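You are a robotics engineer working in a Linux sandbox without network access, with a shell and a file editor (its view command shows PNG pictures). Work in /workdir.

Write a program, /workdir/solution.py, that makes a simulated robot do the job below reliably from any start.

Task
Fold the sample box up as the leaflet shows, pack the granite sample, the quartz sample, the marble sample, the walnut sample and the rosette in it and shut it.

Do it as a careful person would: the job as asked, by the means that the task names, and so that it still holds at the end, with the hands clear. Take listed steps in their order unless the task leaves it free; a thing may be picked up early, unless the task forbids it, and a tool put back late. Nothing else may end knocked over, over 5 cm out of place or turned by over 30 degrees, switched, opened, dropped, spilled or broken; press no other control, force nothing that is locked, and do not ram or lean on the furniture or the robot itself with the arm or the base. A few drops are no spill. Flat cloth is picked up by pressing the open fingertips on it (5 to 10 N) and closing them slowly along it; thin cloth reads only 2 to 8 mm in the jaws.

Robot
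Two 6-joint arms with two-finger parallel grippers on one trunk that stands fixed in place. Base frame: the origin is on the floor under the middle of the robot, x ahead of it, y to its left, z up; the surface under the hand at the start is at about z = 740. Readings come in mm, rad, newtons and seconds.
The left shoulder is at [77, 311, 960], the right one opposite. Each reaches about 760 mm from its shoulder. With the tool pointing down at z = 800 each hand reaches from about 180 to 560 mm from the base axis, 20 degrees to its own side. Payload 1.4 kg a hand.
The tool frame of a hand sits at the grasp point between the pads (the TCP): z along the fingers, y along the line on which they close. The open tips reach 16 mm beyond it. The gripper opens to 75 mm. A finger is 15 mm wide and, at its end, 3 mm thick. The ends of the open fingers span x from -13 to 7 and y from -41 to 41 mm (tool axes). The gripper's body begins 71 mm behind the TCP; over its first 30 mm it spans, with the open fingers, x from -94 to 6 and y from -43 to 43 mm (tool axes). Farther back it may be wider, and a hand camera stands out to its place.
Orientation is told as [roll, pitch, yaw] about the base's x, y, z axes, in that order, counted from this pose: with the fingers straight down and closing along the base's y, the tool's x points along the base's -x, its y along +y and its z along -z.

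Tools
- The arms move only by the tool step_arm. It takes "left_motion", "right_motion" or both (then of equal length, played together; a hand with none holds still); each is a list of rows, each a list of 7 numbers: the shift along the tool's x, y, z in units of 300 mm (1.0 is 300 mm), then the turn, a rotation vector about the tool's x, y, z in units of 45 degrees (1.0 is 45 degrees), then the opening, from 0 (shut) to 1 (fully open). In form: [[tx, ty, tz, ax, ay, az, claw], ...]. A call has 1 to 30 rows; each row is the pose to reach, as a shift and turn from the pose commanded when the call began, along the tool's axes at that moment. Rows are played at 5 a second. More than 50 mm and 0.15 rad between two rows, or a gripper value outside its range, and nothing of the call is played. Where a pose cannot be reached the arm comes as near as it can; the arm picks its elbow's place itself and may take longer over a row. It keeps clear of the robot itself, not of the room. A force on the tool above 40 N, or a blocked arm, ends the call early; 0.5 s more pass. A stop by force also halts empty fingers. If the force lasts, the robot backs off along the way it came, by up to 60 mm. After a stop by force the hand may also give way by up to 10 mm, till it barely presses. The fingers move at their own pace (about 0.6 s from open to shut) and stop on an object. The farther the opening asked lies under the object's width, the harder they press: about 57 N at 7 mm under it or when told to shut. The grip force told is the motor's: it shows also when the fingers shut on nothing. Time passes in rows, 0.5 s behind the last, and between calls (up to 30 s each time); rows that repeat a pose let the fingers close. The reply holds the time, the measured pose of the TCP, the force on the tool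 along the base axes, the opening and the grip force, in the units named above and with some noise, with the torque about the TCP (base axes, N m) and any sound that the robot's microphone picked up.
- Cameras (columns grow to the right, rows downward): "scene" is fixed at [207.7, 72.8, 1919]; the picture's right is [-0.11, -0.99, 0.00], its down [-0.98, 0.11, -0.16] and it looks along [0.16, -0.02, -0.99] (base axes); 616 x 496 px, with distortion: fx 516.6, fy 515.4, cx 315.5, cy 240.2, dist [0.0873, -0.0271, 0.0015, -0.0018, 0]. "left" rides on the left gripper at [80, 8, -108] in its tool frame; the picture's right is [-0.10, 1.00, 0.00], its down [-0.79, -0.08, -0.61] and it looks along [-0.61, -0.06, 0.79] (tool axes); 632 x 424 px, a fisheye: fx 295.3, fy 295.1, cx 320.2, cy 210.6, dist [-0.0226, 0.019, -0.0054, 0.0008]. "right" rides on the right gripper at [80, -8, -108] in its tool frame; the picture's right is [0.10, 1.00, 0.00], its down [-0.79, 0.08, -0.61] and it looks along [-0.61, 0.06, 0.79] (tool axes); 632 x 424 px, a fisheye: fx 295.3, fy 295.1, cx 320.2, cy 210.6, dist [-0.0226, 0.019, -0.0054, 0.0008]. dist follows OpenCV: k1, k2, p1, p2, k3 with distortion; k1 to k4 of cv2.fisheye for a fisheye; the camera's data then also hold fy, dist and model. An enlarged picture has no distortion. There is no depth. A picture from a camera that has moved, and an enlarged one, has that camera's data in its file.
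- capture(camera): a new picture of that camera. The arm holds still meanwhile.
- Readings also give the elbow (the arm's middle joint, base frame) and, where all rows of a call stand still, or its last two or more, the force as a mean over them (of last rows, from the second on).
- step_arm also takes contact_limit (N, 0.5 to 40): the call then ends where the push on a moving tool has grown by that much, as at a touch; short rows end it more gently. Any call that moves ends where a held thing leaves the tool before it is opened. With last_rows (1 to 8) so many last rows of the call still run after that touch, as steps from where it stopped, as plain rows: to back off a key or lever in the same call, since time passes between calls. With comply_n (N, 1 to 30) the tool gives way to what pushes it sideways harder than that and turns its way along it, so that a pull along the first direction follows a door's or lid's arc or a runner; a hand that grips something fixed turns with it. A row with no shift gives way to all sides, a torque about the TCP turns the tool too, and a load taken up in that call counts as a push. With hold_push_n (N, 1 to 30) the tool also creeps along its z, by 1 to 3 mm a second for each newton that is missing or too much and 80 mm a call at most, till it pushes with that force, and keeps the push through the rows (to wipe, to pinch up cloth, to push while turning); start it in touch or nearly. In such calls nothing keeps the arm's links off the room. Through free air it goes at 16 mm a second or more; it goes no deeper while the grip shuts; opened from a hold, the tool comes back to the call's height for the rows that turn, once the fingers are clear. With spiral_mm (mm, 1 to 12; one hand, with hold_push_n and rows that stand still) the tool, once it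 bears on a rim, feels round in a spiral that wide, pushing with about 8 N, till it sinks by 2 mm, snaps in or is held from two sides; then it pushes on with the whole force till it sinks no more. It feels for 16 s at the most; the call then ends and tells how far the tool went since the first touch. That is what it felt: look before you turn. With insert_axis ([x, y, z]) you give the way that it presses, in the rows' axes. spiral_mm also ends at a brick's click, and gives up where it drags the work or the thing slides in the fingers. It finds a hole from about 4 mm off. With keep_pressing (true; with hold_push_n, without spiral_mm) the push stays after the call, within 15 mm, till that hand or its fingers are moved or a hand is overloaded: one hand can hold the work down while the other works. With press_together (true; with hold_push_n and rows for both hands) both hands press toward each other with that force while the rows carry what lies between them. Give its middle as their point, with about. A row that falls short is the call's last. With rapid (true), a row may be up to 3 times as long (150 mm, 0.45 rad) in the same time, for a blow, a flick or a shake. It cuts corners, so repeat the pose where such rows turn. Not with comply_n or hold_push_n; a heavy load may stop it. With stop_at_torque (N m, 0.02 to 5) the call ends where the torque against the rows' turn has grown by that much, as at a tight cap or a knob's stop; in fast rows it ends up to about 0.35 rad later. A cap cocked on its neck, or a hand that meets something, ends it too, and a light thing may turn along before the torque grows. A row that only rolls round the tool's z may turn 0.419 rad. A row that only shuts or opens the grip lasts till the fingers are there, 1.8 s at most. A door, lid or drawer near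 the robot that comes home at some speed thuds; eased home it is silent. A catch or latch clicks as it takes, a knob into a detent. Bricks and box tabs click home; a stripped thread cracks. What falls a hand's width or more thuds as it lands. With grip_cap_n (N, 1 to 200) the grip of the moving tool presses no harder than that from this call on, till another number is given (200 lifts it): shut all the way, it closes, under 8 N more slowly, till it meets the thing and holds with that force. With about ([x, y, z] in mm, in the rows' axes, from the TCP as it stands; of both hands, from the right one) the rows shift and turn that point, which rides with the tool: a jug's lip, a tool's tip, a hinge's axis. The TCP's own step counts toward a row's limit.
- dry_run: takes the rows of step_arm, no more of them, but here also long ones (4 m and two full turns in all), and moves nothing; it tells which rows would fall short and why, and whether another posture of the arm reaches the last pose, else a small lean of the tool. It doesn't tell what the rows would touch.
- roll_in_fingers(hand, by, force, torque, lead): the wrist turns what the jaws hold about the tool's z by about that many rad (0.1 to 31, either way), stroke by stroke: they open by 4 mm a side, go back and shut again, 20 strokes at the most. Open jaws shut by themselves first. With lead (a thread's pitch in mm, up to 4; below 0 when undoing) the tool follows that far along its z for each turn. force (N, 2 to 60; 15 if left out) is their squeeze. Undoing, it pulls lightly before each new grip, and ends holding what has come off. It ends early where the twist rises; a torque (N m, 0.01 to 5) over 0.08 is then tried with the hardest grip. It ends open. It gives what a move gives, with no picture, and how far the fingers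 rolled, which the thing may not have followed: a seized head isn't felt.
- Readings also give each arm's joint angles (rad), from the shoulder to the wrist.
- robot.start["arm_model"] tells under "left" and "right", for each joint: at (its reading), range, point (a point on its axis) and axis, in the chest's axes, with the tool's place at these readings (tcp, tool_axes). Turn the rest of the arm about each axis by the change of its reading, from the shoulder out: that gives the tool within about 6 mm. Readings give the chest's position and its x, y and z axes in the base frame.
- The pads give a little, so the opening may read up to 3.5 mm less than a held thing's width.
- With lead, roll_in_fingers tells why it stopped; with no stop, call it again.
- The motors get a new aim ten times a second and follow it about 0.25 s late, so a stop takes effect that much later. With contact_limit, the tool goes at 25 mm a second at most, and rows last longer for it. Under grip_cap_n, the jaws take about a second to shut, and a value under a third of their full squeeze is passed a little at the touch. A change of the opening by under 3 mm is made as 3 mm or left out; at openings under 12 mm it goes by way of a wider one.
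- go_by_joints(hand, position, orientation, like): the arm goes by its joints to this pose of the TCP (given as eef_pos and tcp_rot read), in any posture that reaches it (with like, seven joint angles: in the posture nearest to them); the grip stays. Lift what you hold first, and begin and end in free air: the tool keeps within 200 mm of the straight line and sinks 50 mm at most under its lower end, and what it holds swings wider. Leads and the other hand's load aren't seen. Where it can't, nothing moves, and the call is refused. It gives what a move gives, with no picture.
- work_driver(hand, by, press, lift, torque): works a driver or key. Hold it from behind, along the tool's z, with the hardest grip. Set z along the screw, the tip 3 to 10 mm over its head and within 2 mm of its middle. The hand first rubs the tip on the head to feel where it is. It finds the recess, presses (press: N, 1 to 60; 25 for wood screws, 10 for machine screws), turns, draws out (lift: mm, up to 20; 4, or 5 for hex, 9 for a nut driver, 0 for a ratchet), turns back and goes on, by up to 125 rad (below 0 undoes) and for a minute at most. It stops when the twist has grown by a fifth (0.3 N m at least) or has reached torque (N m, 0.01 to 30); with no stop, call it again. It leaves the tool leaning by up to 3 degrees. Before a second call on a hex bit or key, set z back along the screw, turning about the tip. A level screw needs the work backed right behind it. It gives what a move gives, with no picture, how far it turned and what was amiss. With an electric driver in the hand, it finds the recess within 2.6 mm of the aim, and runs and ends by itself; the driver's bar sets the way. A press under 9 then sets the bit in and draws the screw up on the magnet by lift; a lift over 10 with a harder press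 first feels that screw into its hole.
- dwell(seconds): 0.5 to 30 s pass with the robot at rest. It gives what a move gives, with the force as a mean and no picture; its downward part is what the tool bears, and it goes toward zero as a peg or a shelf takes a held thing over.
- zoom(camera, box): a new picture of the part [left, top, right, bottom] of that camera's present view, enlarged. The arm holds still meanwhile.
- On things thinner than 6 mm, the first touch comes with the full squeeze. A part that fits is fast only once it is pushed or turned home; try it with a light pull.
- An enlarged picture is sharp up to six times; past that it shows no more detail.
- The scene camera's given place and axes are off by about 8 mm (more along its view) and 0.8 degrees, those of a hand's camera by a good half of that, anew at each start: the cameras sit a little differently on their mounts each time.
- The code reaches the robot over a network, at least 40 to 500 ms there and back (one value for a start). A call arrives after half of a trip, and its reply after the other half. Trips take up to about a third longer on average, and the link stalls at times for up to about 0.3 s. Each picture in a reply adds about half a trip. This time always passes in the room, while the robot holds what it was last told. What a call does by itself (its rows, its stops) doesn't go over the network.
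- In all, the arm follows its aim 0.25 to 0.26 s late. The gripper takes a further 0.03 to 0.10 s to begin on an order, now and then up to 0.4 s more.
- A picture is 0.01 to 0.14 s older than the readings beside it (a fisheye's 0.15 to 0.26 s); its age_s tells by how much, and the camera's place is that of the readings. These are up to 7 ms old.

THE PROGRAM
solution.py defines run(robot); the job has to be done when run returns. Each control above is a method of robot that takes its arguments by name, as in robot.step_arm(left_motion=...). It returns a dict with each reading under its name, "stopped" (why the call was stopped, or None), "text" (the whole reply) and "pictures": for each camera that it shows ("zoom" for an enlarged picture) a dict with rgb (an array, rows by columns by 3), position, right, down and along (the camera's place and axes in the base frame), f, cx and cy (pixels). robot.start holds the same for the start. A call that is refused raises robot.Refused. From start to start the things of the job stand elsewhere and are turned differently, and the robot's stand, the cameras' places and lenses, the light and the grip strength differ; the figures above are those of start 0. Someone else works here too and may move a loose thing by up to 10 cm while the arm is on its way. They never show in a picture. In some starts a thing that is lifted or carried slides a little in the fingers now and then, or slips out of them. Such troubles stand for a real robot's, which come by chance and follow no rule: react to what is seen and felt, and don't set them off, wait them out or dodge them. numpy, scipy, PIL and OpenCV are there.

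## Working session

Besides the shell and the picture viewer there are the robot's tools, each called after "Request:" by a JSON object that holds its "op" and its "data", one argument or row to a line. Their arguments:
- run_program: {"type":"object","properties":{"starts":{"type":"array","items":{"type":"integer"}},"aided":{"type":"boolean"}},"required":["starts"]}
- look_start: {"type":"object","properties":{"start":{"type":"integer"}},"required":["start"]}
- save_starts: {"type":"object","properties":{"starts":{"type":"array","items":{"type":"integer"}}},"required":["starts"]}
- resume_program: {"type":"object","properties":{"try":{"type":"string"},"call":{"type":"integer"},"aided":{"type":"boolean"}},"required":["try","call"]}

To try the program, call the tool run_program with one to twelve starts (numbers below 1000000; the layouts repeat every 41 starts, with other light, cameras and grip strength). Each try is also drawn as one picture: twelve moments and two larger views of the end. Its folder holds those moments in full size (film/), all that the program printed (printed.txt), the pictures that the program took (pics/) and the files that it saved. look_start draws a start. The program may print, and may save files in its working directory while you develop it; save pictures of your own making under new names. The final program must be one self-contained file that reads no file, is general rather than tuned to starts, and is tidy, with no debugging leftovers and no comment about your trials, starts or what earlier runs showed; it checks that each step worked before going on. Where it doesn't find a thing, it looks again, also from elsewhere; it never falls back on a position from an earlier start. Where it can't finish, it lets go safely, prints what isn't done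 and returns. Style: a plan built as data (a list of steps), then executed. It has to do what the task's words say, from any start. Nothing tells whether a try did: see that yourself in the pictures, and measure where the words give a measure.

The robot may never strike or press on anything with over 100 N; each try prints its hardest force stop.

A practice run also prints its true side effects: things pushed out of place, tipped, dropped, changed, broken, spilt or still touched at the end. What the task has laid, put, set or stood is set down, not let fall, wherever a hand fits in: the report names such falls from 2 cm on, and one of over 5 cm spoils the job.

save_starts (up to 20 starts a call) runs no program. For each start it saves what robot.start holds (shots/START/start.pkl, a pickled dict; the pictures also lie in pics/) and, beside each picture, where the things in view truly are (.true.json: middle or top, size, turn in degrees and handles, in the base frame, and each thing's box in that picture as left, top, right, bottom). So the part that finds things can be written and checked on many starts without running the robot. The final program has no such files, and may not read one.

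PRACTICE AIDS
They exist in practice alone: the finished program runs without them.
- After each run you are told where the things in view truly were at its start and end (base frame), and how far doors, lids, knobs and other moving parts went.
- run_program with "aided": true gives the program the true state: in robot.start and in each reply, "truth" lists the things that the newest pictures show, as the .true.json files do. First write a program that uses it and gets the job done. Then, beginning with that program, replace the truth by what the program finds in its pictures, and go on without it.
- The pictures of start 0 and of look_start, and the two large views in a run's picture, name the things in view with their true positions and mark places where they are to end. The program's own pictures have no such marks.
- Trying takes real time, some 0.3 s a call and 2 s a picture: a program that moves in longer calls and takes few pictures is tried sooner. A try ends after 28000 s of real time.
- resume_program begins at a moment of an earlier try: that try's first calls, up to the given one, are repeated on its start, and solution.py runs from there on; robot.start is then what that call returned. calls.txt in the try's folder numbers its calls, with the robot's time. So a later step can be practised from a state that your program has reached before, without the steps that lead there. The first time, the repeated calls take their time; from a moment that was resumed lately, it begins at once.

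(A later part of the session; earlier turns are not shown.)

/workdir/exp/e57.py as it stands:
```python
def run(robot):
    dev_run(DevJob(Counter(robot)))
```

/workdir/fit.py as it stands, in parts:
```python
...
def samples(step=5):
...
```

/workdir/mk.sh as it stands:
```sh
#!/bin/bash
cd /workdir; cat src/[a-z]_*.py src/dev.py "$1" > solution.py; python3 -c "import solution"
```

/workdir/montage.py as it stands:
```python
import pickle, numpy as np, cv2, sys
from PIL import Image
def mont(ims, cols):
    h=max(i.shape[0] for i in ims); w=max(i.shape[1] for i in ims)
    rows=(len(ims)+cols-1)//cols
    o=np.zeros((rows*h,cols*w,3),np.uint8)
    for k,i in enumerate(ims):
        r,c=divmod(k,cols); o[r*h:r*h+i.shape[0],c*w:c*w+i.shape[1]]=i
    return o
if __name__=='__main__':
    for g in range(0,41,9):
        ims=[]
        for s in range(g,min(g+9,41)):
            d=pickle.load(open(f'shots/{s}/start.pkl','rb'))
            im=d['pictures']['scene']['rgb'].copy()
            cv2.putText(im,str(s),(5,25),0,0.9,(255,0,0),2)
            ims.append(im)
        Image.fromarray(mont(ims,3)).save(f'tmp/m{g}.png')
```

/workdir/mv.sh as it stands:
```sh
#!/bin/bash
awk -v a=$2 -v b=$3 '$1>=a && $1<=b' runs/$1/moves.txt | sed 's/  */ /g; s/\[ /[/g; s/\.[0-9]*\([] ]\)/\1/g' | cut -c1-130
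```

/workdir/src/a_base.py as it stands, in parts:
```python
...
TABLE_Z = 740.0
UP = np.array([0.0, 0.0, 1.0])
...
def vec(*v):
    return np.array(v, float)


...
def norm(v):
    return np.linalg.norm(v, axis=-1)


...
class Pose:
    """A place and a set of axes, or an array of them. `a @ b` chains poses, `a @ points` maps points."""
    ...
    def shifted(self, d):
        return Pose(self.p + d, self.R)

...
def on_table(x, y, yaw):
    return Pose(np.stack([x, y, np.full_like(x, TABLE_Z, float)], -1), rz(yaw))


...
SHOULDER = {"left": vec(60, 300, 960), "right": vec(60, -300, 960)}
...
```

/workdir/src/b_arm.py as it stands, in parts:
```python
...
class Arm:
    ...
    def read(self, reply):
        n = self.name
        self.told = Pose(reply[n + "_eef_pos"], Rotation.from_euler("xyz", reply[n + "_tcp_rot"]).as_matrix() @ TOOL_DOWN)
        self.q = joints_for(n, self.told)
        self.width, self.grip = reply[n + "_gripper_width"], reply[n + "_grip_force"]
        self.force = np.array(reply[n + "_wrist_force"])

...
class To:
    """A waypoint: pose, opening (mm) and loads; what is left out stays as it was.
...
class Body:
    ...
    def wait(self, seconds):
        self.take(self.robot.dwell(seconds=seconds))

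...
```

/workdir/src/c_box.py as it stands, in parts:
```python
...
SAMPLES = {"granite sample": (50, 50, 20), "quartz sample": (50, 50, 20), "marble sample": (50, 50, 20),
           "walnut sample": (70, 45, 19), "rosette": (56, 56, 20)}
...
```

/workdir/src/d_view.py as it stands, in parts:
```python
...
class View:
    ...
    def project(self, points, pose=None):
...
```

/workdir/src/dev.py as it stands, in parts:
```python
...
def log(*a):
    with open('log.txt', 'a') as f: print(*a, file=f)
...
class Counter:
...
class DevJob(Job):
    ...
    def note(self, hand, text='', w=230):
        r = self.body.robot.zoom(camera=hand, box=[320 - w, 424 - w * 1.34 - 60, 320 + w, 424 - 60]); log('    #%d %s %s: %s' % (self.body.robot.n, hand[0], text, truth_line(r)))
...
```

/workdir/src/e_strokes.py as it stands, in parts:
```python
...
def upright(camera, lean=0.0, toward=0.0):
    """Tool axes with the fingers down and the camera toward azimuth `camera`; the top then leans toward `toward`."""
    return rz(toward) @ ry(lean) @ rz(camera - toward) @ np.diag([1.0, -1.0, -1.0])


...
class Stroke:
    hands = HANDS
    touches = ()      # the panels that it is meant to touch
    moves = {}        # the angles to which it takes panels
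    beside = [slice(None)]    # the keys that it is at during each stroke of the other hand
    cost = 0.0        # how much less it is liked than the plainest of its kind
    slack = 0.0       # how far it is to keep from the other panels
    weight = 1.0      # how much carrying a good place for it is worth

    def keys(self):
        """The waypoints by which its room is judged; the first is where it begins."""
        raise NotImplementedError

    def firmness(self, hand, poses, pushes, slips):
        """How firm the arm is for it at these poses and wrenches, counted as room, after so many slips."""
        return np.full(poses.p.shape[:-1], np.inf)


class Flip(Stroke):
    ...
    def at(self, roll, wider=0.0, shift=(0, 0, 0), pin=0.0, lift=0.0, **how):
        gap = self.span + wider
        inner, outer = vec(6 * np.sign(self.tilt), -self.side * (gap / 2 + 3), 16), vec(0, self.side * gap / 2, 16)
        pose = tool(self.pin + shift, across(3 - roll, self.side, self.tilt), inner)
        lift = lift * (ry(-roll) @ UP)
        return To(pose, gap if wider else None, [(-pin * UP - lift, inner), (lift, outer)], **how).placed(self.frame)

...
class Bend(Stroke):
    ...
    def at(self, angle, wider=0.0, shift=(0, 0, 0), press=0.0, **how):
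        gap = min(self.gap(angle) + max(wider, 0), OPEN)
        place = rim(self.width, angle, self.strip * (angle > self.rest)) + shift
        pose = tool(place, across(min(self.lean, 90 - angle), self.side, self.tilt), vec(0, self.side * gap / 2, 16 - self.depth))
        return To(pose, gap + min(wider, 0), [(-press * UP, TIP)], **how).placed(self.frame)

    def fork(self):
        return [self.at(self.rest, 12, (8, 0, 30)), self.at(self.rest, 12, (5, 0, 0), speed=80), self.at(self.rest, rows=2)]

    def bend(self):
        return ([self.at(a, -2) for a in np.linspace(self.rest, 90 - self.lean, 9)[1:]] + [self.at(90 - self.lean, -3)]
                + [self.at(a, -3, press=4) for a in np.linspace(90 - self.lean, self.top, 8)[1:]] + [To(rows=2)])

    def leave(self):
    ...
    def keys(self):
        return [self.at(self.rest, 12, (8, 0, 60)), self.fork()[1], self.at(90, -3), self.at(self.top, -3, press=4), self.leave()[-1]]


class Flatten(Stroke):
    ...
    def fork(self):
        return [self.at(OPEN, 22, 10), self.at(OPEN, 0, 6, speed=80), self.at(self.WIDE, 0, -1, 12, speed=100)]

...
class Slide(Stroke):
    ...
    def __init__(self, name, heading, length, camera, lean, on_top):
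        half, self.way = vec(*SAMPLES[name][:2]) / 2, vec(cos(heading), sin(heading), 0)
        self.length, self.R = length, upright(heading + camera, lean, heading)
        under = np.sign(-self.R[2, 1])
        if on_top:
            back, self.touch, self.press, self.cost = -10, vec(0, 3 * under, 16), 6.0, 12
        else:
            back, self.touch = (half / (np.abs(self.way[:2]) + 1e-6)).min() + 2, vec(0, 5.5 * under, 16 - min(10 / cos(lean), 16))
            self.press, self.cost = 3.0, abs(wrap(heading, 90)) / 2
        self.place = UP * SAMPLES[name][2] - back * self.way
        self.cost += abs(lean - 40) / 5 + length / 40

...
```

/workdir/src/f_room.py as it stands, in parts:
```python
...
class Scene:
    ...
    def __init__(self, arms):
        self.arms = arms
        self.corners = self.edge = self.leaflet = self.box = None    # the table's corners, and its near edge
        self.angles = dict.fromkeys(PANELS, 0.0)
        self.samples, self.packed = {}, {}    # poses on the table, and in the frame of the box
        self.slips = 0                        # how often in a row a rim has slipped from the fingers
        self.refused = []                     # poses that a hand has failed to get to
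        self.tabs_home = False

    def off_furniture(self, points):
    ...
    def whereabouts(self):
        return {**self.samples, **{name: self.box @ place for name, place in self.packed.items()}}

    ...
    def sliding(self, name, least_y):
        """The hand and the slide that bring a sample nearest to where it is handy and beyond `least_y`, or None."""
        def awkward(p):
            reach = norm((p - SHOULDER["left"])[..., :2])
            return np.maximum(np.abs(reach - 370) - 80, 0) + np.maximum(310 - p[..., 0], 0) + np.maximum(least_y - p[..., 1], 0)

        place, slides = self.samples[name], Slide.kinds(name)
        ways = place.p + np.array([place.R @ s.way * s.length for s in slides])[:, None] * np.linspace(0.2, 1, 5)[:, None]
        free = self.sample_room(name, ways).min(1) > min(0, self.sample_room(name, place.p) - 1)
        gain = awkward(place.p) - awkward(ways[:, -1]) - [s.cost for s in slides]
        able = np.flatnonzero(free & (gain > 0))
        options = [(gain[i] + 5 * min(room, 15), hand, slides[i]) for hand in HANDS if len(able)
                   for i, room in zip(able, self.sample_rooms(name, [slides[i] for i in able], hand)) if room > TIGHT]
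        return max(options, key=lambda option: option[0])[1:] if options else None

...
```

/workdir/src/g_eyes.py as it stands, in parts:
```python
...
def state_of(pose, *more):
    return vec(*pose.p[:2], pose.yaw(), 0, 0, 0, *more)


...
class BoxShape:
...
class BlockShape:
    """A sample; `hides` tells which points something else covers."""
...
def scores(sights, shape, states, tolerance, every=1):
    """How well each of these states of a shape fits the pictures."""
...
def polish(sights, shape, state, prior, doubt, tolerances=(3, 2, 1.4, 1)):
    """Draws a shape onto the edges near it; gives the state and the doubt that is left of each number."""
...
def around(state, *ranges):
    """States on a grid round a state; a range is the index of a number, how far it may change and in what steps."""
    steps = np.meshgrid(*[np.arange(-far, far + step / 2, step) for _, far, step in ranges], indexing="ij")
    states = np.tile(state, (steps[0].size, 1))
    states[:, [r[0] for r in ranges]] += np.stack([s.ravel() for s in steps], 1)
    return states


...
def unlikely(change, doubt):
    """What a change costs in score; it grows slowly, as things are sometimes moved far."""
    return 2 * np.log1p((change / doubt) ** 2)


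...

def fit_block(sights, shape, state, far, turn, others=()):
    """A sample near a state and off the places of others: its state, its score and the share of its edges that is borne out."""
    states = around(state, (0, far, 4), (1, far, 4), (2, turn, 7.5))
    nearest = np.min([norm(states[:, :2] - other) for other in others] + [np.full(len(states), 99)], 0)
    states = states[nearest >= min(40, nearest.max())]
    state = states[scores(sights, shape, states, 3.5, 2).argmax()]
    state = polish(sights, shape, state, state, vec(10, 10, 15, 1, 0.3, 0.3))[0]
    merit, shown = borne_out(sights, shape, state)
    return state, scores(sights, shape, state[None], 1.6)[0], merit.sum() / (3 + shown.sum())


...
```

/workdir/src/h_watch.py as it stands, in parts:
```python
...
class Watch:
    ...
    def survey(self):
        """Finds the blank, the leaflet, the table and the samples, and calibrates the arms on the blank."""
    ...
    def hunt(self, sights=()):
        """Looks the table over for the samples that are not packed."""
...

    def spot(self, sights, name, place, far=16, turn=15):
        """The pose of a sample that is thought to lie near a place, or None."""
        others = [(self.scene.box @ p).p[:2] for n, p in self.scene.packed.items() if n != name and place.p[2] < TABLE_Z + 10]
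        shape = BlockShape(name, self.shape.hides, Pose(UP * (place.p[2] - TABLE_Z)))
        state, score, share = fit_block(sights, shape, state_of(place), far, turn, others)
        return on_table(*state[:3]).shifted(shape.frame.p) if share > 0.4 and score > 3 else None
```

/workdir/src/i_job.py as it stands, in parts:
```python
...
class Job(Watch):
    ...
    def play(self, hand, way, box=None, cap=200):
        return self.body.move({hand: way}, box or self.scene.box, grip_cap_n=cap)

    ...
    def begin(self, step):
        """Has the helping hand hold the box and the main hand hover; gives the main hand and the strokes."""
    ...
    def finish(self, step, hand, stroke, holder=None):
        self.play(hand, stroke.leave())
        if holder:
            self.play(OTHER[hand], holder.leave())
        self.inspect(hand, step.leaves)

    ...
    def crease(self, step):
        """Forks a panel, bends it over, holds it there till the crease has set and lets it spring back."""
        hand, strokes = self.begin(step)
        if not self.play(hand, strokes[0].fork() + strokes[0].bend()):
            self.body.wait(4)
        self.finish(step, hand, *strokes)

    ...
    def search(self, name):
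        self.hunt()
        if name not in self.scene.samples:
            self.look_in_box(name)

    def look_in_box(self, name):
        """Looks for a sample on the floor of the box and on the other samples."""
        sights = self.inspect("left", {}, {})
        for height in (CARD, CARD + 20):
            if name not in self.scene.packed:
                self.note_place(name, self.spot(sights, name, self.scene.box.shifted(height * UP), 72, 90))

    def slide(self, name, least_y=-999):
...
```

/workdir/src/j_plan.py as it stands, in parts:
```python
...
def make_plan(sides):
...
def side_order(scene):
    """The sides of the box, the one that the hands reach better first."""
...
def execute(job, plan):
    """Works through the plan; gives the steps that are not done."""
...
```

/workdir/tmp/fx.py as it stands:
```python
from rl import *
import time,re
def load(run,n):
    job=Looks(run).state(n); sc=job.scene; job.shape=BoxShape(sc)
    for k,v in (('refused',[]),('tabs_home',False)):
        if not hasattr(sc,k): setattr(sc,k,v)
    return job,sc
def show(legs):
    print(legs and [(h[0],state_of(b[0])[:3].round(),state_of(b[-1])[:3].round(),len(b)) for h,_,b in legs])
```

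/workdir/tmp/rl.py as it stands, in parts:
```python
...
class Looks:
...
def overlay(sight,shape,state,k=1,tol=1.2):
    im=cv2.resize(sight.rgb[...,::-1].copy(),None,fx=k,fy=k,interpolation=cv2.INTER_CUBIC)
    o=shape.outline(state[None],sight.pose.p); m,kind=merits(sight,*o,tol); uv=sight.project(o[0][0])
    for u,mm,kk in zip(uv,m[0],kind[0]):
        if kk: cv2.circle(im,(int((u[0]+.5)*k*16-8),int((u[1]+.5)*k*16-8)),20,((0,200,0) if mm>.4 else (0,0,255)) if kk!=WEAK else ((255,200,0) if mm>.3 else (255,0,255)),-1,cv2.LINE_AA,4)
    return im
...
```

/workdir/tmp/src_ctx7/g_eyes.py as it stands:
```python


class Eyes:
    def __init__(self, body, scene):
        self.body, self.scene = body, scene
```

```bash
cd /workdir; ./mv.sh 116_start126 1000 1035; ./mv.sh 116_start133 542 565; ./mv.sh 116_start133 618 647; cd tmp; cat > sp.py <<'E'
from fx import *
import sys
ims=[]
for a in sys.argv[1:]:
    run,n,name=a.split(':'); name=next(k for k in SAMPLES if k.startswith(name)); L=Looks(run); d=L.load(int(n)); sc=d['scene']; s=d['sight']
    place=sc.whereabouts()[name]; shape=BlockShape(name,BoxShape(sc).hides,Pose(UP*(place.p[2]-TABLE_Z)))
    st,score,share=fit_block([s],shape,state_of(place),16,15)
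    T={t['name']:t for t in d['truth']}
    print(a,state_of(place)[:3],st[:3],'%.1f %.2f'%(score,share),T.get(name) and (d['fix']@vec(*T[name]['centre']),T[name]['yaw'],T[name]['size']))
    im=overlay(s,shape,st,3); u=(s.project(place.p[None]+10*UP)[0]*3).astype(int); im=cv2.copyMakeBorder(im,200,200,200,200,0)
    ims.append(im[u[1]:u[1]+400,u[0]:u[0]+400])
cv2.imwrite('a.png',np.hstack(ims))
E
python3 sp.py 116_start126:1002:ros 116_start126:1025:ros 116_start126:1053:ros 116_start126:945:mar
```

```text
1003 l tip [-376 -144 32] goal [-375 -144 32] F [-1 0 0] w 74.9/75 g 0 
1004 l tip [-374 -145 30] goal [-374 -144 32] F [-2 1 -0] w 74.9/75 g 0 
1005 l tip [-373 -145 3] goal [-374 -144 6] F [0 -0 0] w 62.1/62 g 0 
1006 l tip [-371 -146 2] goal [-374 -144 6] F [0 -1 -0] w 0.0/0 g 0 
1007 l tip [-374 -144 73] goal [-374 -144 74] F [2 -2 -1 ] w 74.9/75 g 0 
1026 l tip [-415 -223 31] goal [-416 -223 32] F [-0 0 0] w 74.9/75 g 0 
1027 l tip [-416 -223 31] goal [-417 -223 32] F [1 -0 0 ] w 74.9/75 g 0 
1028 l tip [-416 -224 4] goal [-417 -223 6] F [0 -0 1] w 62.1/62 g 0 
1029 l tip [-416 -225 3] goal [-417 -223 6] F [1 -0 0] w 55.0/0 g 32 
1030 l tip [-417 -223 75] goal [-417 -223 75] F [-1 0 -0] w 3.5/0 g 0 stopped in row 4 (left hand): the held thing left the tool; 
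1031 l tip [-418 -223 74] goal [-417 -223 74] F [7 -3 -0] w 74.6/75 g 0 
543 l tip [-221 58 -2] goal [-227 75 22] F [-0 3 -0] w 0.0/0 g 38 
544 l tip [-228 89 77] goal [-230 90 77] F [-0 0 -2] w 0.0/0 g 39 
562 l tip [-217 56 -2] goal [-223 73 22] F [-0 2 0] w 0.0/0 g 39 
563 l tip [-225 87 77] goal [-227 88 77] F [-1 0 -2] w 0.0/0 g 39 
619 l tip [-217 52 -2] goal [-222 69 22] F [-0 3 -0] w 0.0/0 g 39 
620 l tip [-224 81 76 ] goal [-226 83 77] F [-0 0 -2] w 0.0/0 g 39 
640 l tip [-261 112 13] goal [-267 114 17] F [0 2 1] w 0.0/0 g 39 
641 l tip [-266 127 72] goal [-267 129 72] F [1 -1 -3] w 0.0/0 g 39 
645 l tip [-261 -0 10] goal [-264 1 13] F [-0 1 0] w 0.0/0 g 39 
646 l tip [-262 14 68] goal [-264 16 68] F [0 -0 -4] w 0.0/0 g 39 
116_start126:1002:ros [582.9 306.1  15.2] [569.3 306.9   7.7] 10.8 0.60 (array([582.5, 302.3, 750. ]), -79.0, [56.0, 56.0, 20.0])
116_start126:1025:ros [571.3 387.4   8.2] [557.4 394.9   9.6] 11.3 0.64 (array([571. , 389.5, 750. ]), -79.0, [56.0, 56.0, 20.0])
116_start126:1053:ros [552.2 387.2 -37.2] [551.5 399.3 -35.8] 11.7 0.67 (array([560. , 388.7, 750. ]), -34.0, [56.0, 56.0, 20.0])
116_start126:945:mar [467.4 245.9 -46.4] [459.9 248.8 -47.7] 14.6 0.75 (array([463.4, 242.4, 750. ]), 132.0, [50.0, 50.0, 20.0])
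```

View /workdir/tmp/a.png

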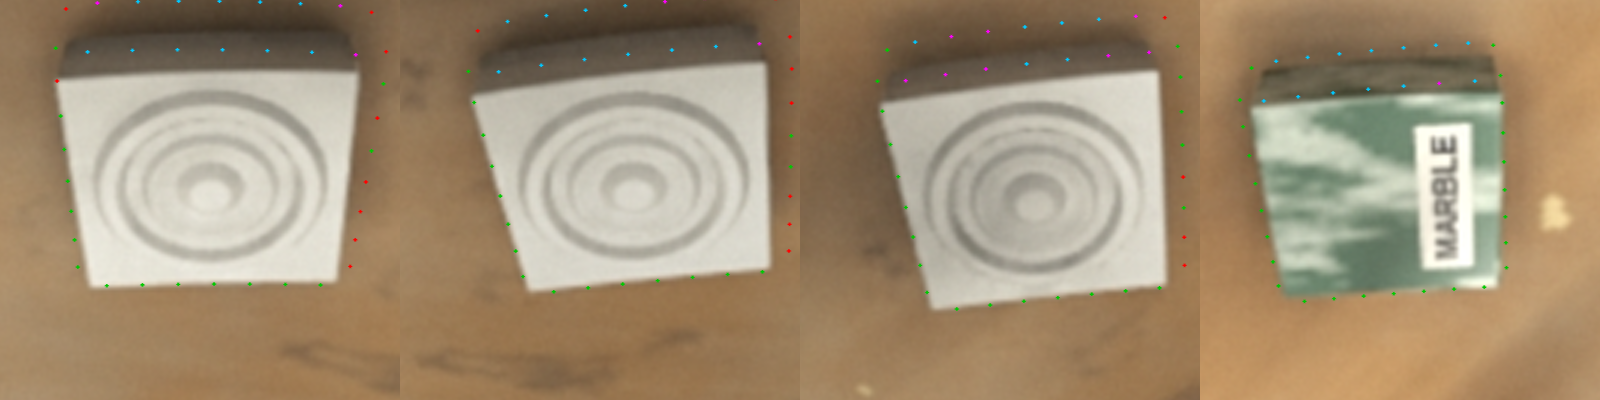

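```bash
cd /workdir; python3 - <<'E'
p='src/g_eyes.py'; s=open(p).read()
s=s.replace('''def fit_block(sights, shape, state, far, turn, others=()):
    """A sample near a state and off the places of others: its state, its score and the share of its edges that is borne out."""
    states = around(state, (0, far, 4), (1, far, 4), (2, turn, 7.5))
''','''def fit_block(sights, shape, state, far, turn, others=(), deep=0):
    """A sample near a state and off the places of others: its state, its score and the share of its edges that is borne out."""
    states = around(state, (0, far, 4), (1, far, 4), (2, turn, 7.5), (3, deep, 5))
''')
s=s.replace('''    state = states[scores(sights, shape, states, 3.5, 2).argmax()]
    state = polish(sights, shape, state, state, vec(10, 10, 15, 1, 0.3, 0.3))[0]
''','''    state = states[(scores(sights, shape, states, 3.5, 2) - unlikely(states[:, 3], 10)).argmax()]
    state = polish(sights, shape, state, state, vec(10, 10, 15, 1 + deep / 2, 0.3, 0.3))[0]
''')
open(p,'w').write(s)
E
./mk.sh exp/e57.py; cd tmp; cat > sp2.py <<'E'
from fx import *
import sys,glob,os,time
runs=[os.path.basename(r) for r in sorted(glob.glob('/workdir/runs/116_*')+glob.glob('/workdir/runs/114_*'))][int(sys.argv[1])::2]
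for run in runs:
    L=Looks(run); lines=open(L.dir+'/log.txt').read().split('\n'); o=[]
    for a,b in zip(lines,lines[1:]):
        m=re.match(r'  #(\d+) spot (\w+)',b)
        if not m or not ('] step' in a or 'inspect' in a): continue
        d=L.load(int(m[1])); sc=d['scene']; s=d['sight']; name=next(k for k in SAMPLES if k.startswith(m[2]))
        if name not in sc.samples: continue
        place=sc.samples[name]; shape=BlockShape(name,BoxShape(sc).hides); T={t['name']:t for t in d['truth']}
        tp=d['fix']@vec(*T[name]['centre']) if name in T else vec(0,0,0)
        st,score,share=fit_block([s],shape,state_of(place),16,15); t=time.time()
        s2,score2,share2=fit_block([s],shape,state_of(place),16,15,(),10)
        print(run[4:],m[1],m[2],s.arm.name[0],'r%.0f'%norm((place.p-SHOULDER[s.arm.name])[:2]),'%5.1f %.2f'%(score,share),(st[:2]-tp[:2]).round(),'| %5.1f %.2f'%(score2,share2),(s2[:2]-tp[:2]).round(),'z %.1f'%s2[3],'%.1fs'%(time.time()-t),flush=True)
E
python3 sp2.py 0 > h0.txt & python3 sp2.py 1 > h1.txt; wait; cat h0.txt h1.txt > h.txt; wc -l h.txt; python3 - <<'E'
import re,numpy as np
R=[]
for l in open('/workdir/tmp/h.txt'):
    m=re.match(r'(\S+) (\d+) (\w+) (.) r(\d+) +(\S+) (\S+) \[(.*?)\] \| +(\S+) (\S+) \[(.*?)\] z (\S+)',l)
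    e1,e2=(np.linalg.norm(np.array(m[k].split(),float)) for k in (8,11)); R.append((e1,e2,float(m[6]),float(m[9]),float(m[12])))
    if abs(float(m[12]))>4.5 or e2>9 or float(m[9])<9: print(l.strip())
R=np.array(R); g=R[:,1]<25; print(np.median(R[g],0),R[g,4].std())
E
```

```text
156 h.txt
start65 686 gra l r568  15.1 0.72 [1. 2.] |  16.6 0.78 [3. 5.] z -5.3 0.1s
start68 628 wal l r488  16.8 0.78 [-1.  5.] |  19.4 0.86 [1. 4.] z -6.2 0.1s
start68 642 ros l r641  14.7 0.70 [-1.  2.] |  18.8 0.82 [1. 6.] z -6.9 0.1s
start70 587 gra r r372   0.7 0.39 [ 42. -23.] |   1.1 0.42 [ 45. -28.] z 6.0 0.1s
start70 754 ros l r299  16.6 0.79 [-3.  2.] |  16.7 0.78 [-2. -1.] z -4.8 0.1s
start75 705 gra l r424  15.9 0.75 [112.  73.] |  17.8 0.80 [112.  70.] z -5.0 0.1s
start75 718 qua l r351  14.8 0.71 [-29. 141.] |  17.6 0.80 [-31. 139.] z -4.8 0.1s
start75 731 mar l r465  16.3 0.77 [0. 0.] |  17.3 0.80 [-1. -2.] z -4.8 0.1s
start75 766 ros l r534  11.5 0.65 [-13.   4.] |  16.3 0.78 [-3.  5.] z -10.0 0.1s
start77 544 gra l r438  -1.7 0.26 [-80.  50.] |  -0.2 0.32 [-53.  58.] z 5.9 0.1s
start77 591 mar l r560  16.5 0.77 [-6.  3.] |  18.6 0.83 [-3.  3.] z -4.9 0.1s
start77 620 ros l r591  13.7 0.70 [-8.  3.] |  17.3 0.80 [-4.  4.] z -7.3 0.1s
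start77 625 ros l r451  15.7 0.76 [-6.  2.] |  18.0 0.81 [-6. -1.] z -5.1 0.1s
start122 557 qua l r281   0.5 0.25 [ 15. -48.] |   0.8 0.25 [ 15. -47.] z 1.5 0.1s
start122 588 mar l r406  16.0 0.76 [1. 3.] |  18.0 0.81 [3. 1.] z -4.8 0.1s
start124 588 gra l r495  14.3 0.70 [-4.  2.] |  15.4 0.72 [-3. -1.] z -5.8 0.1s
start124 609 qua l r298   0.1 0.30 [-16. -65.] |   0.4 0.31 [-16. -65.] z -0.9 0.1s
start124 640 mar l r537  14.8 0.71 [-9.  3.] |  17.3 0.79 [-5.  3.] z -5.9 0.1s
start124 653 wal l r546  14.1 0.75 [-10.   3.] |  18.5 0.82 [-4.  3.] z -5.3 0.1s
start124 676 ros l r386  16.1 0.78 [-5.  3.] |  17.1 0.79 [-4. -0.] z -5.1 0.1s
start126 910 gra l r228  16.1 0.77 [-2.  0.] |  18.0 0.82 [-3.  2.] z -4.7 0.1s
start126 945 mar l r411  14.6 0.75 [-4.  6.] |  17.8 0.81 [-1.  3.] z -6.0 0.1s
start126 955 mar l r403   2.1 0.36 [-10.   8.] |   3.1 0.38 [-9.  3.] z -9.4 0.1s
start126 973 mar l r400  14.9 0.73 [-1.  6.] |  17.5 0.80 [-1.  2.] z -6.1 0.1s
start126 1002 ros l r523  10.8 0.60 [-13.   5.] |  18.0 0.82 [-3.  5.] z -11.3 0.1s
start126 1009 ros l r509  -2.4 0.25 [  3. -67.] |  -1.3 0.29 [  2. -66.] z 1.0 0.1s
start126 1025 ros l r519  11.3 0.64 [-14.   5.] |  18.2 0.84 [-4.  4.] z -11.0 0.1s
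start126 1035 ros l r506   3.0 0.40 [10. 21.] |   3.0 0.41 [11. 22.] z -2.5 0.1s
start126 1053 ros l r500  11.7 0.67 [-9. 11.] |  16.7 0.80 [-4.  4.] z -10.4 0.1s
start137 535 gra l r447  12.9 0.66 [2. 6.] |  18.7 0.84 [2. 2.] z -7.9 0.1s
start137 568 qua l r649  13.4 0.70 [-3. -1.] |  18.0 0.77 [3. 2.] z -8.9 0.1s
start137 573 qua l r505  14.2 0.70 [0. 4.] |  18.2 0.82 [ 1. -0.] z -6.3 0.1s
start137 587 mar l r443  14.8 0.72 [1. 5.] |  18.2 0.82 [4. 2.] z -7.3 0.1s
start137 603 wal l r355  15.7 0.75 [3. 6.] |  18.9 0.84 [4. 3.] z -5.4 0.1s
start137 626 ros l r392  14.2 0.73 [3. 8.] |  17.2 0.79 [3. 2.] z -8.2 0.1s
start142 554 gra l r388  14.1 0.70 [-3.  2.] |  17.1 0.79 [-5. -1.] z -6.6 0.1s
start66 543 gra l r577  14.6 0.65 [-6.  4.] |  18.2 0.78 [-3.  3.] z -5.8 0.1s
start66 548 gra l r503  15.6 0.74 [-4.  2.] |  18.5 0.83 [-1. -0.] z -6.3 0.1s
start66 576 gra r r598   7.0 0.56 [ 108. -689.] |   8.8 0.64 [ 107. -688.] z 2.4 0.1s
start66 581 gra r r470   3.3 0.39 [  30. -557.] |   2.2 0.38 [  29. -546.] z 6.0 0.1s
start66 644 qua l r288   1.2 0.32 [35.  7.] |   1.3 0.33 [35.  7.] z -0.2 0.1s
start66 688 wal l r466  16.7 0.77 [-3.  1.] |  19.2 0.85 [-2.  3.] z -5.0 0.1s
start66 703 ros l r569  14.3 0.75 [-8. -3.] |  18.0 0.80 [-4.  3.] z -7.9 0.1s
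start66 708 ros l r417  14.5 0.72 [-3.  3.] |  17.8 0.80 [-3.  2.] z -4.7 0.1s
start69 563 mar l r550  14.8 0.73 [-7.  4.] |  18.6 0.84 [-3.  3.] z -6.3 0.1s
start69 593 ros l r437  14.7 0.76 [-7.  6.] |  16.1 0.76 [-5.  2.] z -6.6 0.1s
start71 691 ros l r459  16.2 0.77 [-1.  1.] |  17.3 0.80 [-2. -2.] z -5.0 0.1s
start73 540 gra l r572  13.1 0.68 [320.  94.] |  16.6 0.77 [323.  97.] z -6.4 0.1s
start73 545 gra l r424  16.9 0.78 [181. 129.] |  17.7 0.81 [180. 128.] z -3.7 0.1s
start73 554 gra l r426  16.6 0.77 [180. 134.] |  17.6 0.80 [180. 133.] z -3.0 0.1s
start73 581 mar l r300  16.4 0.76 [-119.  151.] |  18.0 0.81 [-119.  150.] z -4.2 0.1s
start73 595 wal l r395  16.9 0.78 [-1.  3.] |  18.6 0.83 [1. 4.] z -5.1 0.1s
start73 610 ros l r368  15.9 0.78 [-3.  7.] |  16.5 0.78 [-1.  4.] z -5.1 0.1s
start76 573 mar l r531  -1.8 0.25 [ 35. -17.] |  -1.8 0.25 [ 35. -16.] z 0.6 0.1s
start76 627 ros l r419  15.3 0.76 [-8.  4.] |  16.4 0.78 [-6.  2.] z -5.1 0.1s
start78 596 gra l r412  13.4 0.68 [-0.  4.] |  18.1 0.82 [0. 1.] z -6.2 0.1s
start78 660 ros l r530  13.1 0.71 [-5.  8.] |  16.3 0.78 [-1.  3.] z -9.0 0.1s
start123 540 gra l r521  13.7 0.67 [-1.  4.] |  18.0 0.81 [3. 2.] z -7.1 0.1s
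start123 565 qua l r653  13.7 0.72 [-6.  1.] |  18.9 0.83 [0. 3.] z -7.3 0.1s
start123 570 qua l r506  15.7 0.74 [-0.  2.] |  17.8 0.80 [-1. -1.] z -4.9 0.1s
start123 608 wal l r424  15.1 0.73 [-0.  1.] |  17.9 0.80 [1. 3.] z -5.5 0.1s
start123 631 ros l r539  11.1 0.63 [-4.  6.] |  18.0 0.82 [-1.  2.] z -8.0 0.1s
start133 623 mar l r560   1.2 0.31 [-100.   84.] |   4.5 0.38 [-100.   88.] z 11.1 0.1s
start133 686 ros l r564  15.0 0.71 [-8.  8.] |  18.7 0.80 [-6.  5.] z -6.4 0.1s
start141 599 qua l r622  16.8 0.78 [-7.  1.] |  18.2 0.82 [-4. -1.] z -5.3 0.1s
start141 655 ros l r432  15.7 0.77 [-6.  2.] |  16.5 0.77 [-6. -1.] z -5.1 0.1s
start149 712 qua l r371  15.6 0.74 [-4.  3.] |  17.6 0.79 [-3.  1.] z -5.0 0.1s
start149 738 wal l r321  16.3 0.77 [-4.  4.] |  18.9 0.84 [-4.  2.] z -5.0 0.1s
start149 744 wal l r317   2.0 0.41 [-15.  77.] |   2.1 0.41 [-15.  77.] z 0.5 0.1s
start149 775 ros l r533  13.6 0.75 [-7.  9.] |  17.6 0.81 [-2.  2.] z -8.6 0.1s
[ 4.12310563  3.60555128 16.5        18.         -3.9       ] 2.1986136477215865
```

```bash
cd /workdir; python3 - <<'E'
p='src/h_watch.py'; s=open(p).read()
a=s.index('    def spot(self')
s=s[:a]+'''    def spot(self, sights, name, place, far=16, turn=15, deep=10):
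        """The pose of a sample that is thought to lie near a place, or None. It is set lower where it looks smaller than it should."""
        height = max(place.p[2] - TABLE_Z, 0)
        others = [(self.scene.box @ p).p[:2] for n, p in self.scene.packed.items() if n != name and height < 10]
        shape = BlockShape(name, self.shape.hides, Pose(height * UP))
        state, score, share = fit_block(sights, shape, state_of(place), far, turn, others, deep)
        if height > 1:
            return on_table(*state[:3]).shifted(height * UP) if share > 0.4 and score > 3 else None
        return on_table(*state[:3]).shifted(np.clip(0.6 * state[3] + 2, -4, 0) * UP) if share > 0.5 and score > 6 else None
'''
open(p,'w').write(s)
p='src/i_job.py'; s=open(p).read()
s=s.replace("self.scene.box.shifted(height * UP), 72, 90))","self.scene.box.shifted(height * UP), 72, 90, 0))")
s=s.replace('''        if name not in self.scene.samples:
            self.hunt()
        return True
''','''        if name not in self.scene.samples:
            self.hunt()
        stayed = place and name in self.scene.samples and norm(self.scene.samples[name].p - place.p) < slide.length / 3
        self.scene.failed_slide = slide if stayed else None
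        return True
''')
s=s.replace('''        hand, strokes = self.begin(step)
        if not self.play(hand, strokes[0].fork() + strokes[0].bend()):
''','''        hand, strokes = self.begin(step)
        strokes[0].tried = self.tried
        if not self.play(hand, strokes[0].fork() + strokes[0].bend()):
''')
open(p,'w').write(s)
p='src/f_room.py'; s=open(p).read()
s=s.replace('''        self.tabs_home = False
''','''        self.failed_slide = None              # the last slide, if it has left its sample where it was
        self.tabs_home = False
''')
s=s.replace('''        able = np.flatnonzero(free & (gain > 0))
''','''        able = np.flatnonzero(free & (gain > 0))
        if self.failed_slide:
            gain -= [100 * (s.on_top == self.failed_slide.on_top) for s in slides]
''')
open(p,'w').write(s)
p='src/e_strokes.py'; s=open(p).read()
s=s.replace("self.length, self.R = length, upright(heading + camera, lean, heading)","self.length, self.on_top, self.R = length, on_top, upright(heading + camera, lean, heading)")
s=s.replace('''    weight = 1.0      # how much carrying a good place for it is worth
''','''    weight = 1.0      # how much carrying a good place for it is worth
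    tried = 0         # how often its step has been tried
''')
s=s.replace('''        return [self.at(self.rest, 12, (8, 0, 30)), self.at(self.rest, 12, (5, 0, 0), speed=80), self.at(self.rest, rows=2)]

    def bend(self):
        return ([self.at(a, -2) for a in np.linspace(self.rest, 90 - self.lean, 9)[1:]] + [self.at(90 - self.lean, -3)]
                + [self.at(a, -3, press=4) for a in np.linspace(90 - self.lean, self.top, 8)[1:]] + [To(rows=2)])
''','''        return [self.at(self.rest, 17, (13, 0, 30)), self.at(self.rest, 17, (10, 0, 0), speed=80), self.at(self.rest, rows=2)]

    def bend(self):
        """Where the panel has not come along before, the inner fingertip bears on it at first."""
        return ([self.at(a, -2, press=min(self.tried, 3) * (a < 50)) for a in np.linspace(self.rest, 90 - self.lean, 9)[1:]]
                + [self.at(90 - self.lean, -3)]
                + [self.at(a, -3, press=4) for a in np.linspace(90 - self.lean, self.top, 8)[1:]] + [To(rows=2)])
''')
s=s.replace("return [self.at(self.rest, 12, (8, 0, 60)), self.fork()[1], self.at(90, -3)","return [self.at(self.rest, 17, (13, 0, 60)), self.fork()[1], self.at(90, -3)")
open(p,'w').write(s)
E
cat > exp/e70.py <<'E'
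class Job2(DevJob):
    def crease(self, step):
        hand, strokes = self.begin(step)
        strokes[0].tried = self.tried
        self.play(hand, strokes[0].fork()[:2]); self.note(hand, 'landed')
        self.play(hand, strokes[0].fork()[2:] + strokes[0].bend()[:3]); self.note(hand, 'third')
        self.play(hand, strokes[0].bend()[3:]); self.body.wait(4)
        self.finish(step, hand, *strokes)
def run(robot):
    job = Job2(Counter(robot)); job.survey()
    print(execute(job, make_plan(side_order(job.scene))[:13]))
E
./mk.sh exp/e70.py; sed -i "s/('tabs_home',False)/('tabs_home',False),('failed_slide',None)/" tmp/fx.py; python3 tmp/roll2.py 114 116 | cut -c1-190
```

```text
114_65 l -1 -58   0  420 -104 -154 | beak  70/1.00/r13 push 193/0.58/r17 [  74. -130. -122.] palm 115/0.90/r16 | shift [-13.   7.] cc OK
114_66 l  1  58   0  397  -65 -170 | beak  35/1.00/r37 push 119/1.00/r32 [ -30.  -43. -107.] palm  93/0.87/r17 | shift [-8. 13.] HHcc OK
114_68 l -1 -42  12  431 -139 -145 | beak  69/1.00/r21 push 181/0.69/r32 [  47. -117. -130.] palm 121/0.82/r24 | shift [-3.  2.] cc OK
114_69 l -1 -58  12  408 -100 -149 | beak  61/1.00/r13 push 177/0.74/r24 [  59. -121. -115.] palm 107/0.92/r24 | shift [-4.  3.] cc OK
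114_70 l -1 -58   0  429 -166 -162 | beak  79/1.00/r10 push 223/0.41/r10 [  90. -143. -146.] palm 140/0.81/r10 | shift [  3. -10.] cc OK
114_71 l -1 -58   0  426 -140 -154 | beak  74/1.00/r16 push 200/0.52/r19 [  70. -133. -133.] palm 126/0.84/r19 | shift [ 1. -0.] cc OK
114_73 l -1 -58   0  416 -102 -155 | beak  69/1.00/r12 push 193/0.57/r15 [  76. -131. -121.] palm 114/0.91/r15 | shift [1. 6.] cc OK
114_75 l -1 -42   0  429 -177 -155 | beak  78/1.00/r19 push 206/0.49/r22 [  64. -133. -144.] palm 135/0.79/r17 | shift [-21.  52.] BBBBBBBBBBBBBBBBBBBBBBBB FAIL
114_75 l -1 -42  12  411 -144 -149 | beak  67/1.00/r19 push 181/0.69/r30 [  51. -119. -127.] palm 118/0.84/r29 | shift [-0.  1.] Hcc OK
114_76 l  1  42 -12  398  -74 -165 | beak  34/1.00/r45 push 124/0.97/r30 [ -27.  -51. -110.] palm  97/0.86/r16 | shift [-8. 20.] Hcc OK
114_77 l -1 -58   0  395 -115 -155 | beak  68/1.00/r15 push 186/0.63/r19 [  68. -127. -118.] palm 110/0.92/r19 | shift [  1. -20.] Hcc OK
114_78 l -1 -58  12  429 -155 -144 | beak  71/1.00/r22 push 185/0.65/r33 [  46. -117. -135.] palm 125/0.80/r16 | shift [-0. -2.] HHcc OK
116_122 l  1  42 -12  403  -82 -164 | beak  36/1.00/r46 push 127/0.95/r27 [ -26.  -53. -112.] palm 100/0.84/r13 | shift [-5. 17.] cc OK
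116_123 l -1 -58   0  393 -119 -157 | beak  69/1.00/r13 push 190/0.60/r17 [  73. -129. -119.] palm 112/0.92/r17 | shift [-2.  4.] cc OK
116_124 l -1 -42  12  380 -169 -157 | beak  66/1.00/r14 push 189/0.61/r24 [  59. -126. -129.] palm 120/0.85/r24 | shift [ 3. -4.]  FAIL
116_124 l -1 -58  12  400 -172 -145 | beak  70/1.00/r24 push 179/0.71/r34 [  42. -113. -133.] palm 123/0.80/r15 | shift [  5. -10.] Hcc OK
116_125 l  1  42 -12  385  -92 -164 | beak  35/1.00/r46 push 126/0.96/r33 [ -26.  -56. -110.] palm  97/0.86/r18 | shift [-5. 12.] cc OK
116_126 l -1 -42   0  400  -56 -157 | beak  62/1.00/r 8 push 181/0.69/r13 [  79. -125. -104.] palm  97/1.00/r13 | shift [-45.  16.]  FAIL
116_126 l  1  42 -12  391  -18 -164 | beak  30/1.00/r41 push 110/1.00/r41 [-33. -41. -97.] palm  82/0.94/r26 | shift [-2. -5.]  FAIL
116_126 l  1  42 -12  395  -44 -163 | beak  32/1.00/r43 push 116/1.00/r38 [ -29.  -47. -102.] palm  88/0.90/r23 | shift [-5. 19.] H FAIL
116_126 l  1  42 -12  405  -61 -161 | beak  34/1.00/r45 push 123/0.98/r36 [ -27.  -53. -107.] palm  94/0.87/r20 | shift [-12.   3.] cc OK
116_133 l -1 -42  12  413 -147 -149 | beak  67/1.00/r19 push 183/0.67/r29 [  51. -119. -128.] palm 119/0.84/r29 | shift [  3. -10.] Hcc OK
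116_137 l -1 -42  12  385 -188 -155 | beak  70/1.00/r18 push 192/0.59/r27 [  54. -124. -136.] palm 126/0.81/r22 | shift [-8.  2.] cc OK
116_141 l  1  42 -12  412  -98 -157 | beak  40/1.00/r46 push 136/0.91/r30 [ -25.  -67. -116.] palm 104/0.84/r14 | shift [1. 3.]  FAIL
116_141 l  1  42 -12  412 -101 -158 | beak  40/1.00/r47 push 137/0.90/r27 [ -24.  -66. -117.] palm 105/0.83/r10 | shift [-6. 10.] cc OK
116_142 l -1 -58   0  410 -120 -157 | beak  71/1.00/r12 push 197/0.54/r15 [  77. -132. -124.] palm 118/0.89/r15 | shift [-1.  3.] cc OK
116_149 r -1 -42 -12 392  58 -11 | beak  33/1.00/r41 push 119/1.00/r31 [  30.  -43. -107.] palm  93/0.87/r16 | shift [  3. -12.]  FAIL
116_149 r -1 -42 -12 393  46 -13 | beak  32/1.00/r41 push 116/1.00/r35 [  30.  -43. -104.] palm  90/0.89/r19 | shift [ 7. 17.] Hcc OK
116_154 l -1 -58   0  396 -173 -156 | beak  75/1.00/r18 push 199/0.53/r22 [  64. -130. -135.] palm 127/0.82/r22 | shift [-1.  4.]  FAIL
116_154 l -1 -42  12  367 -145 -158 | beak  62/1.00/r12 push 181/0.68/r23 [  61. -123. -118.] palm 110/0.90/r23 | shift [  7. -10.] BHcc OK
```

Request:
{"op": "run_program", "data": {
  "starts": [152],
  "aided": true
}}

```text
start 152: the program ran to its end; ended at 682 s after 298 calls; force stops 0; side effects: none; picture: runs/117_start152/film.png
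truly, at the start (base frame, mm): sample box middle [287.0, -222.0, 741.0], turned 155.0 degrees; granite sample middle [250.0, 13.0, 750.0], turned 128.0 degrees; sample box inside top [287.0, -224.0, 743.0], turned 155.0 degrees; quartz sample middle [523.0, 91.0, 750.0], turned 128.0 degrees; marble sample middle [426.0, 39.0, 750.0], turned -83.0 degrees; walnut sample middle [503.0, 197.0, 749.0], turned -60.0 degrees; rosette middle [286.0, 99.0, 750.0], turned 110.0 degrees; sample box front wall middle [332.0, -125.0, 741.0], turned to -0.0 degrees (shut 90.0, open 0.0); sample box wall top middle [345.0, -99.0, 741.0], turned to -0.0 degrees (shut 90.0, open 0.0); sample box inner wall middle [356.0, -73.0, 741.0], turned to -0.0 degrees (shut 90.0, open 0.0); sample box right front ear middle [222.0, -73.0, 741.0], turned to -0.0 degrees (shut 90.0, open 0.0); sample box right side middle [176.0, -171.0, 741.0], turned to 0.0 degrees (shut 90.0, open 0.0); sample box left front ear middle [443.0, -176.0, 741.0], turned to -0.0 degrees (shut 90.0, open 0.0); sample box left side middle [398.0, -273.0, 741.0], turned to 0.0 degrees (shut 90.0, open 0.0); sample box back wall middle [242.0, -319.0, 741.0], turned to -0.0 degrees (shut 90.0, open 0.0); sample box right back ear middle [132.0, -268.0, 741.0], turned to 0.0 degrees (shut 90.0, open 0.0)
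truly, at the end (base frame, mm): sample box middle [334.0, -212.0, 742.0], turned -166.0 degrees; granite sample middle [250.0, 13.0, 750.0], turned 128.0 degrees; sample box inside top [334.0, -214.0, 743.0], turned -166.0 degrees; quartz sample middle [523.0, 91.0, 750.0], turned 128.0 degrees; marble sample middle [426.0, 39.0, 750.0], turned -83.0 degrees; walnut sample middle [503.0, 197.0, 749.0], turned -60.0 degrees; rosette middle [286.0, 99.0, 750.0], turned 110.0 degrees; sample box right side middle [231.0, -237.0, 766.0], turned to 69.7 degrees (shut 90.0, open 0.0); sample box right back ear middle [257.0, -341.0, 765.0], turned to 0.1 degrees (shut 90.0, open 0.0); sample box back wall middle [359.0, -316.0, 742.0], turned to 0.1 degrees (shut 90.0, open 0.0); sample box left side middle [435.0, -187.0, 766.0], turned to 71.6 degrees (shut 90.0, open 0.0); sample box left back ear middle [461.0, -291.0, 766.0], turned to -0.0 degrees (shut 90.0, open 0.0); sample box right front ear middle [206.0, -133.0, 765.0], turned to -0.0 degrees (shut 90.0, open 0.0); sample box right lid wing middle [289.0, -442.0, 760.0], turned to 70.7 degrees (shut 90.0, open 0.0); sample box lid middle [383.0, -415.0, 742.0], turned to -0.1 degrees (shut 90.0, open 0.0); sample box front wall middle [308.0, -108.0, 742.0], turned to 0.0 degrees (shut 90.0, open 0.0)
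truly, parts that move: sample box front wall turns from 90 (shut) to 0 (open) degrees: -0 at the start, -0.2 to 2 on the way, 0 at the end; sample box wall top turns from 90 (shut) to 0 (open) degrees: -0 at the start, -0.3 to 10.2 on the way, 1.1 at the end; sample box inner wall turns from 90 (shut) to 0 (open) degrees: -0 at the start, -0 to 112.2 on the way, 64 at the end; sample box right front ear turns from 90 (shut) to 0 (open) degrees: -0 at the start, -0 to 0.1 on the way, -0 at the end; sample box right side turns from 90 (shut) to 0 (open) degrees: 0 at the start, 0 to 122.4 on the way, 69.7 at the end; sample box left front ear turns from 90 (shut) to 0 (open) degrees: -0 at the start, -0 to -0 on the way, -0 at the end; sample box left side turns from 90 (shut) to 0 (open) degrees: 0 at the start, 0 to 124.7 on the way, 71.6 at the end; sample box back wall turns from 90 (shut) to 0 (open) degrees: -0 at the start, -0.2 to 0.9 on the way, 0.1 at the end
[]
```

```bash
cd /workdir; grep -A3 "begin . Bend" runs/117_start152/log.txt | grep -v "^--" | cut -c1-150; grep "landed" runs/117_start152/log.txt | awk '{print substr($1,2)}' | tr '\n' ' '; cat show.py | head -20
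```

```text
  begin r Bend(top=124,widt=51,side=-1,tilt=0,rest=20,stri=0,lean=15,dept=17)
    #91 r landed: LS=20
    <92 step_arm ['r'] 5 rows: stopped in row 5 (right hand): the held thing left the tool; | >
    #93 r third: LS=37
  begin r Bend(top=124,widt=51,side=-1,tilt=0,rest=19,stri=0,lean=15,dept=16)
    #132 r landed: RS=20 LS=72
    <133 step_arm ['r'] 5 rows: stopped in row 5 (right hand): the held thing left the tool; | >
    #134 r third: RS=38 LS=72
  begin r Bend(top=124,widt=51,side=-1,tilt=0,rest=27,stri=0,lean=15,dept=23)
    #146 r landed: RS=27 LS=72
    <147 step_arm ['r'] 5 rows: stopped in row 5 (right hand): the held thing left the tool; | >
    #148 r third: RS=43 LS=71
  begin r Bend(top=124,widt=49,side=1,tilt=0,rest=20,stri=7,lean=15,dept=16)
    #180 r landed: IW=19 RS=70 LS=71
    <181 step_arm ['r'] 5 rows: stopped in row 5 (right hand): the held thing left the tool; | >
    #182 r third: IW=29 WT=4 FW=2 RS=70 LS=71
  begin r Bend(top=124,widt=43,side=-1,tilt=0,rest=22,stri=0,lean=8,dept=15)
    #221 r landed: LW=22 LS=71
    <222 step_arm ['r'] 5 rows: stopped in row 5 (right hand): the held thing left the tool; | >
    #223 r third: LW=30 LS=71
  begin r Bend(top=124,widt=43,side=1,tilt=0,rest=29,stri=0,lean=8,dept=21)
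    #235 r landed: LW=29 LS=71
    <236 step_arm ['r'] 5 rows: stopped in row 5 (right hand): the held thing left the tool; | >
    #237 r third: LW=48 LS=71
  begin r Bend(top=124,widt=43,side=-1,tilt=0,rest=21,stri=0,lean=15,dept=15)
    #288 r landed: RW=21 LW=93 RS=70 LS=72
    <289 step_arm ['r'] 5 rows: stopped in row 5 (right hand): the held thing left the tool; | >
    #290 r third: RW=43 LW=93 RS=70 LS=72
91 132 146 180 221 235 249 288 import sys,glob,os
from montage import *
run=glob.glob(f'runs/{sys.argv[1]}*')[0]; cols=int(sys.argv[2]); scale=float(sys.argv[3])
allp=sorted(glob.glob(f'{run}/pics/*.png'))
calls=[l.split()[0] for l in open(f'{run}/calls.txt') if l.split()[-1] in ('capture','zoom')]
name=dict(zip(allp[::-1],calls[::-1])); by={c:f for f,c in name.items()}
a=sys.argv[4:]
if a and a[0].isdigit(): fs=[by[n] for n in a]
elif a and a[0][0]=='-': fs=allp[int(a[0]):]
elif a: fs=sorted(glob.glob(f'{run}/'+a[0]))
else: fs=[f for f in allp if not os.path.basename(f).startswith('000')]
ims=[]
for f in fs:
    im=cv2.resize(np.array(Image.open(f).convert('RGB')),None,fx=scale,fy=scale,interpolation=cv2.INTER_AREA)
    cv2.putText(im,name.get(f,os.path.basename(f)[:-4]),(3,16),0,0.55,(255,0,0),2); ims.append(im)
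Image.fromarray(mont(ims,cols)).save('tmp/a.png'); print(len(ims))
```

```bash
cd /workdir; python3 show.py 117_start152 4 0.62 91 93 132 134 221 223 235 237; ./mv.sh 117_start152 129 138; ./mv.sh 117_start152 143 152;  ./mv.sh 117_start152 218 227; ./mv.sh 117_start152 232 240
```

```text
8
131 r tip [130 0 7] goal [128 0 7] F [1 0 1] w 46.0/46 g 0 
133 r tip [119 1 23] goal [119 1 23] F [0 -0 1] w 14.1/13 g 2 stopped in row 5 (right hand): the held thing left the tool; the com
135 r tip [68 3 15] goal [76 0 30] F [1 -1 0] w 0.0/0 g 41 
137 r tip [105 2 86] goal [103 0 88] F [0 -0 -1] w 27.0/27 g 0 
145 r tip [127 -44 5] goal [124 -44 7] F [3 -0 5] w 47.1/47 g 0 
147 r tip [119 -42 17] goal [119 -42 17] F [1 0 0] w 14.4/15 g 5 stopped in row 5 (right hand): the held thing left the tool; the 
149 r tip [76 -43 26] goal [80 -45 25] F [1 0 5] w 2.3/0 g 53 
151 r tip [102 -45 82] goal [102 -44 82] F [-0 -1 -2] w 27.0/27 g 0 
220 r tip [-116 227 4] goal [-116 225 4] F [-5 1 -0] w 49.8/50 g 0 
222 r tip [-112 227 24 ] goal [-112 227 24 ] F [-0 -0 0] w 13.7/14 g 0 stopped in row 5 (right hand): the held thing left the tool
224 r tip [-55 221 6] goal [-77 225 24] F [-1 -0 -0] w 0.0/0 g 41 
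226 r tip [-98 224 80] goal [-98 225 79] F [-0 0 -3] w 28.5/29 g 0 
234 r tip [-114 224 3] goal [-113 225 4] F [-1 0 2] w 48.6/49 g 0 
236 r tip [-109 224 14] goal [-109 224 14] F [1 -0 -0] w 14.8/15 g 4 stopped in row 5 (right hand): the held thing left the tool; 
238 r tip [-76 224 19] goal [-80 225 20] F [1 -0 7] w 2.3/0 g 53 
240 r tip [-97 225 74] goal [-97 225 74] F [-1 1 -2] w 30.0/30 g 0 
```

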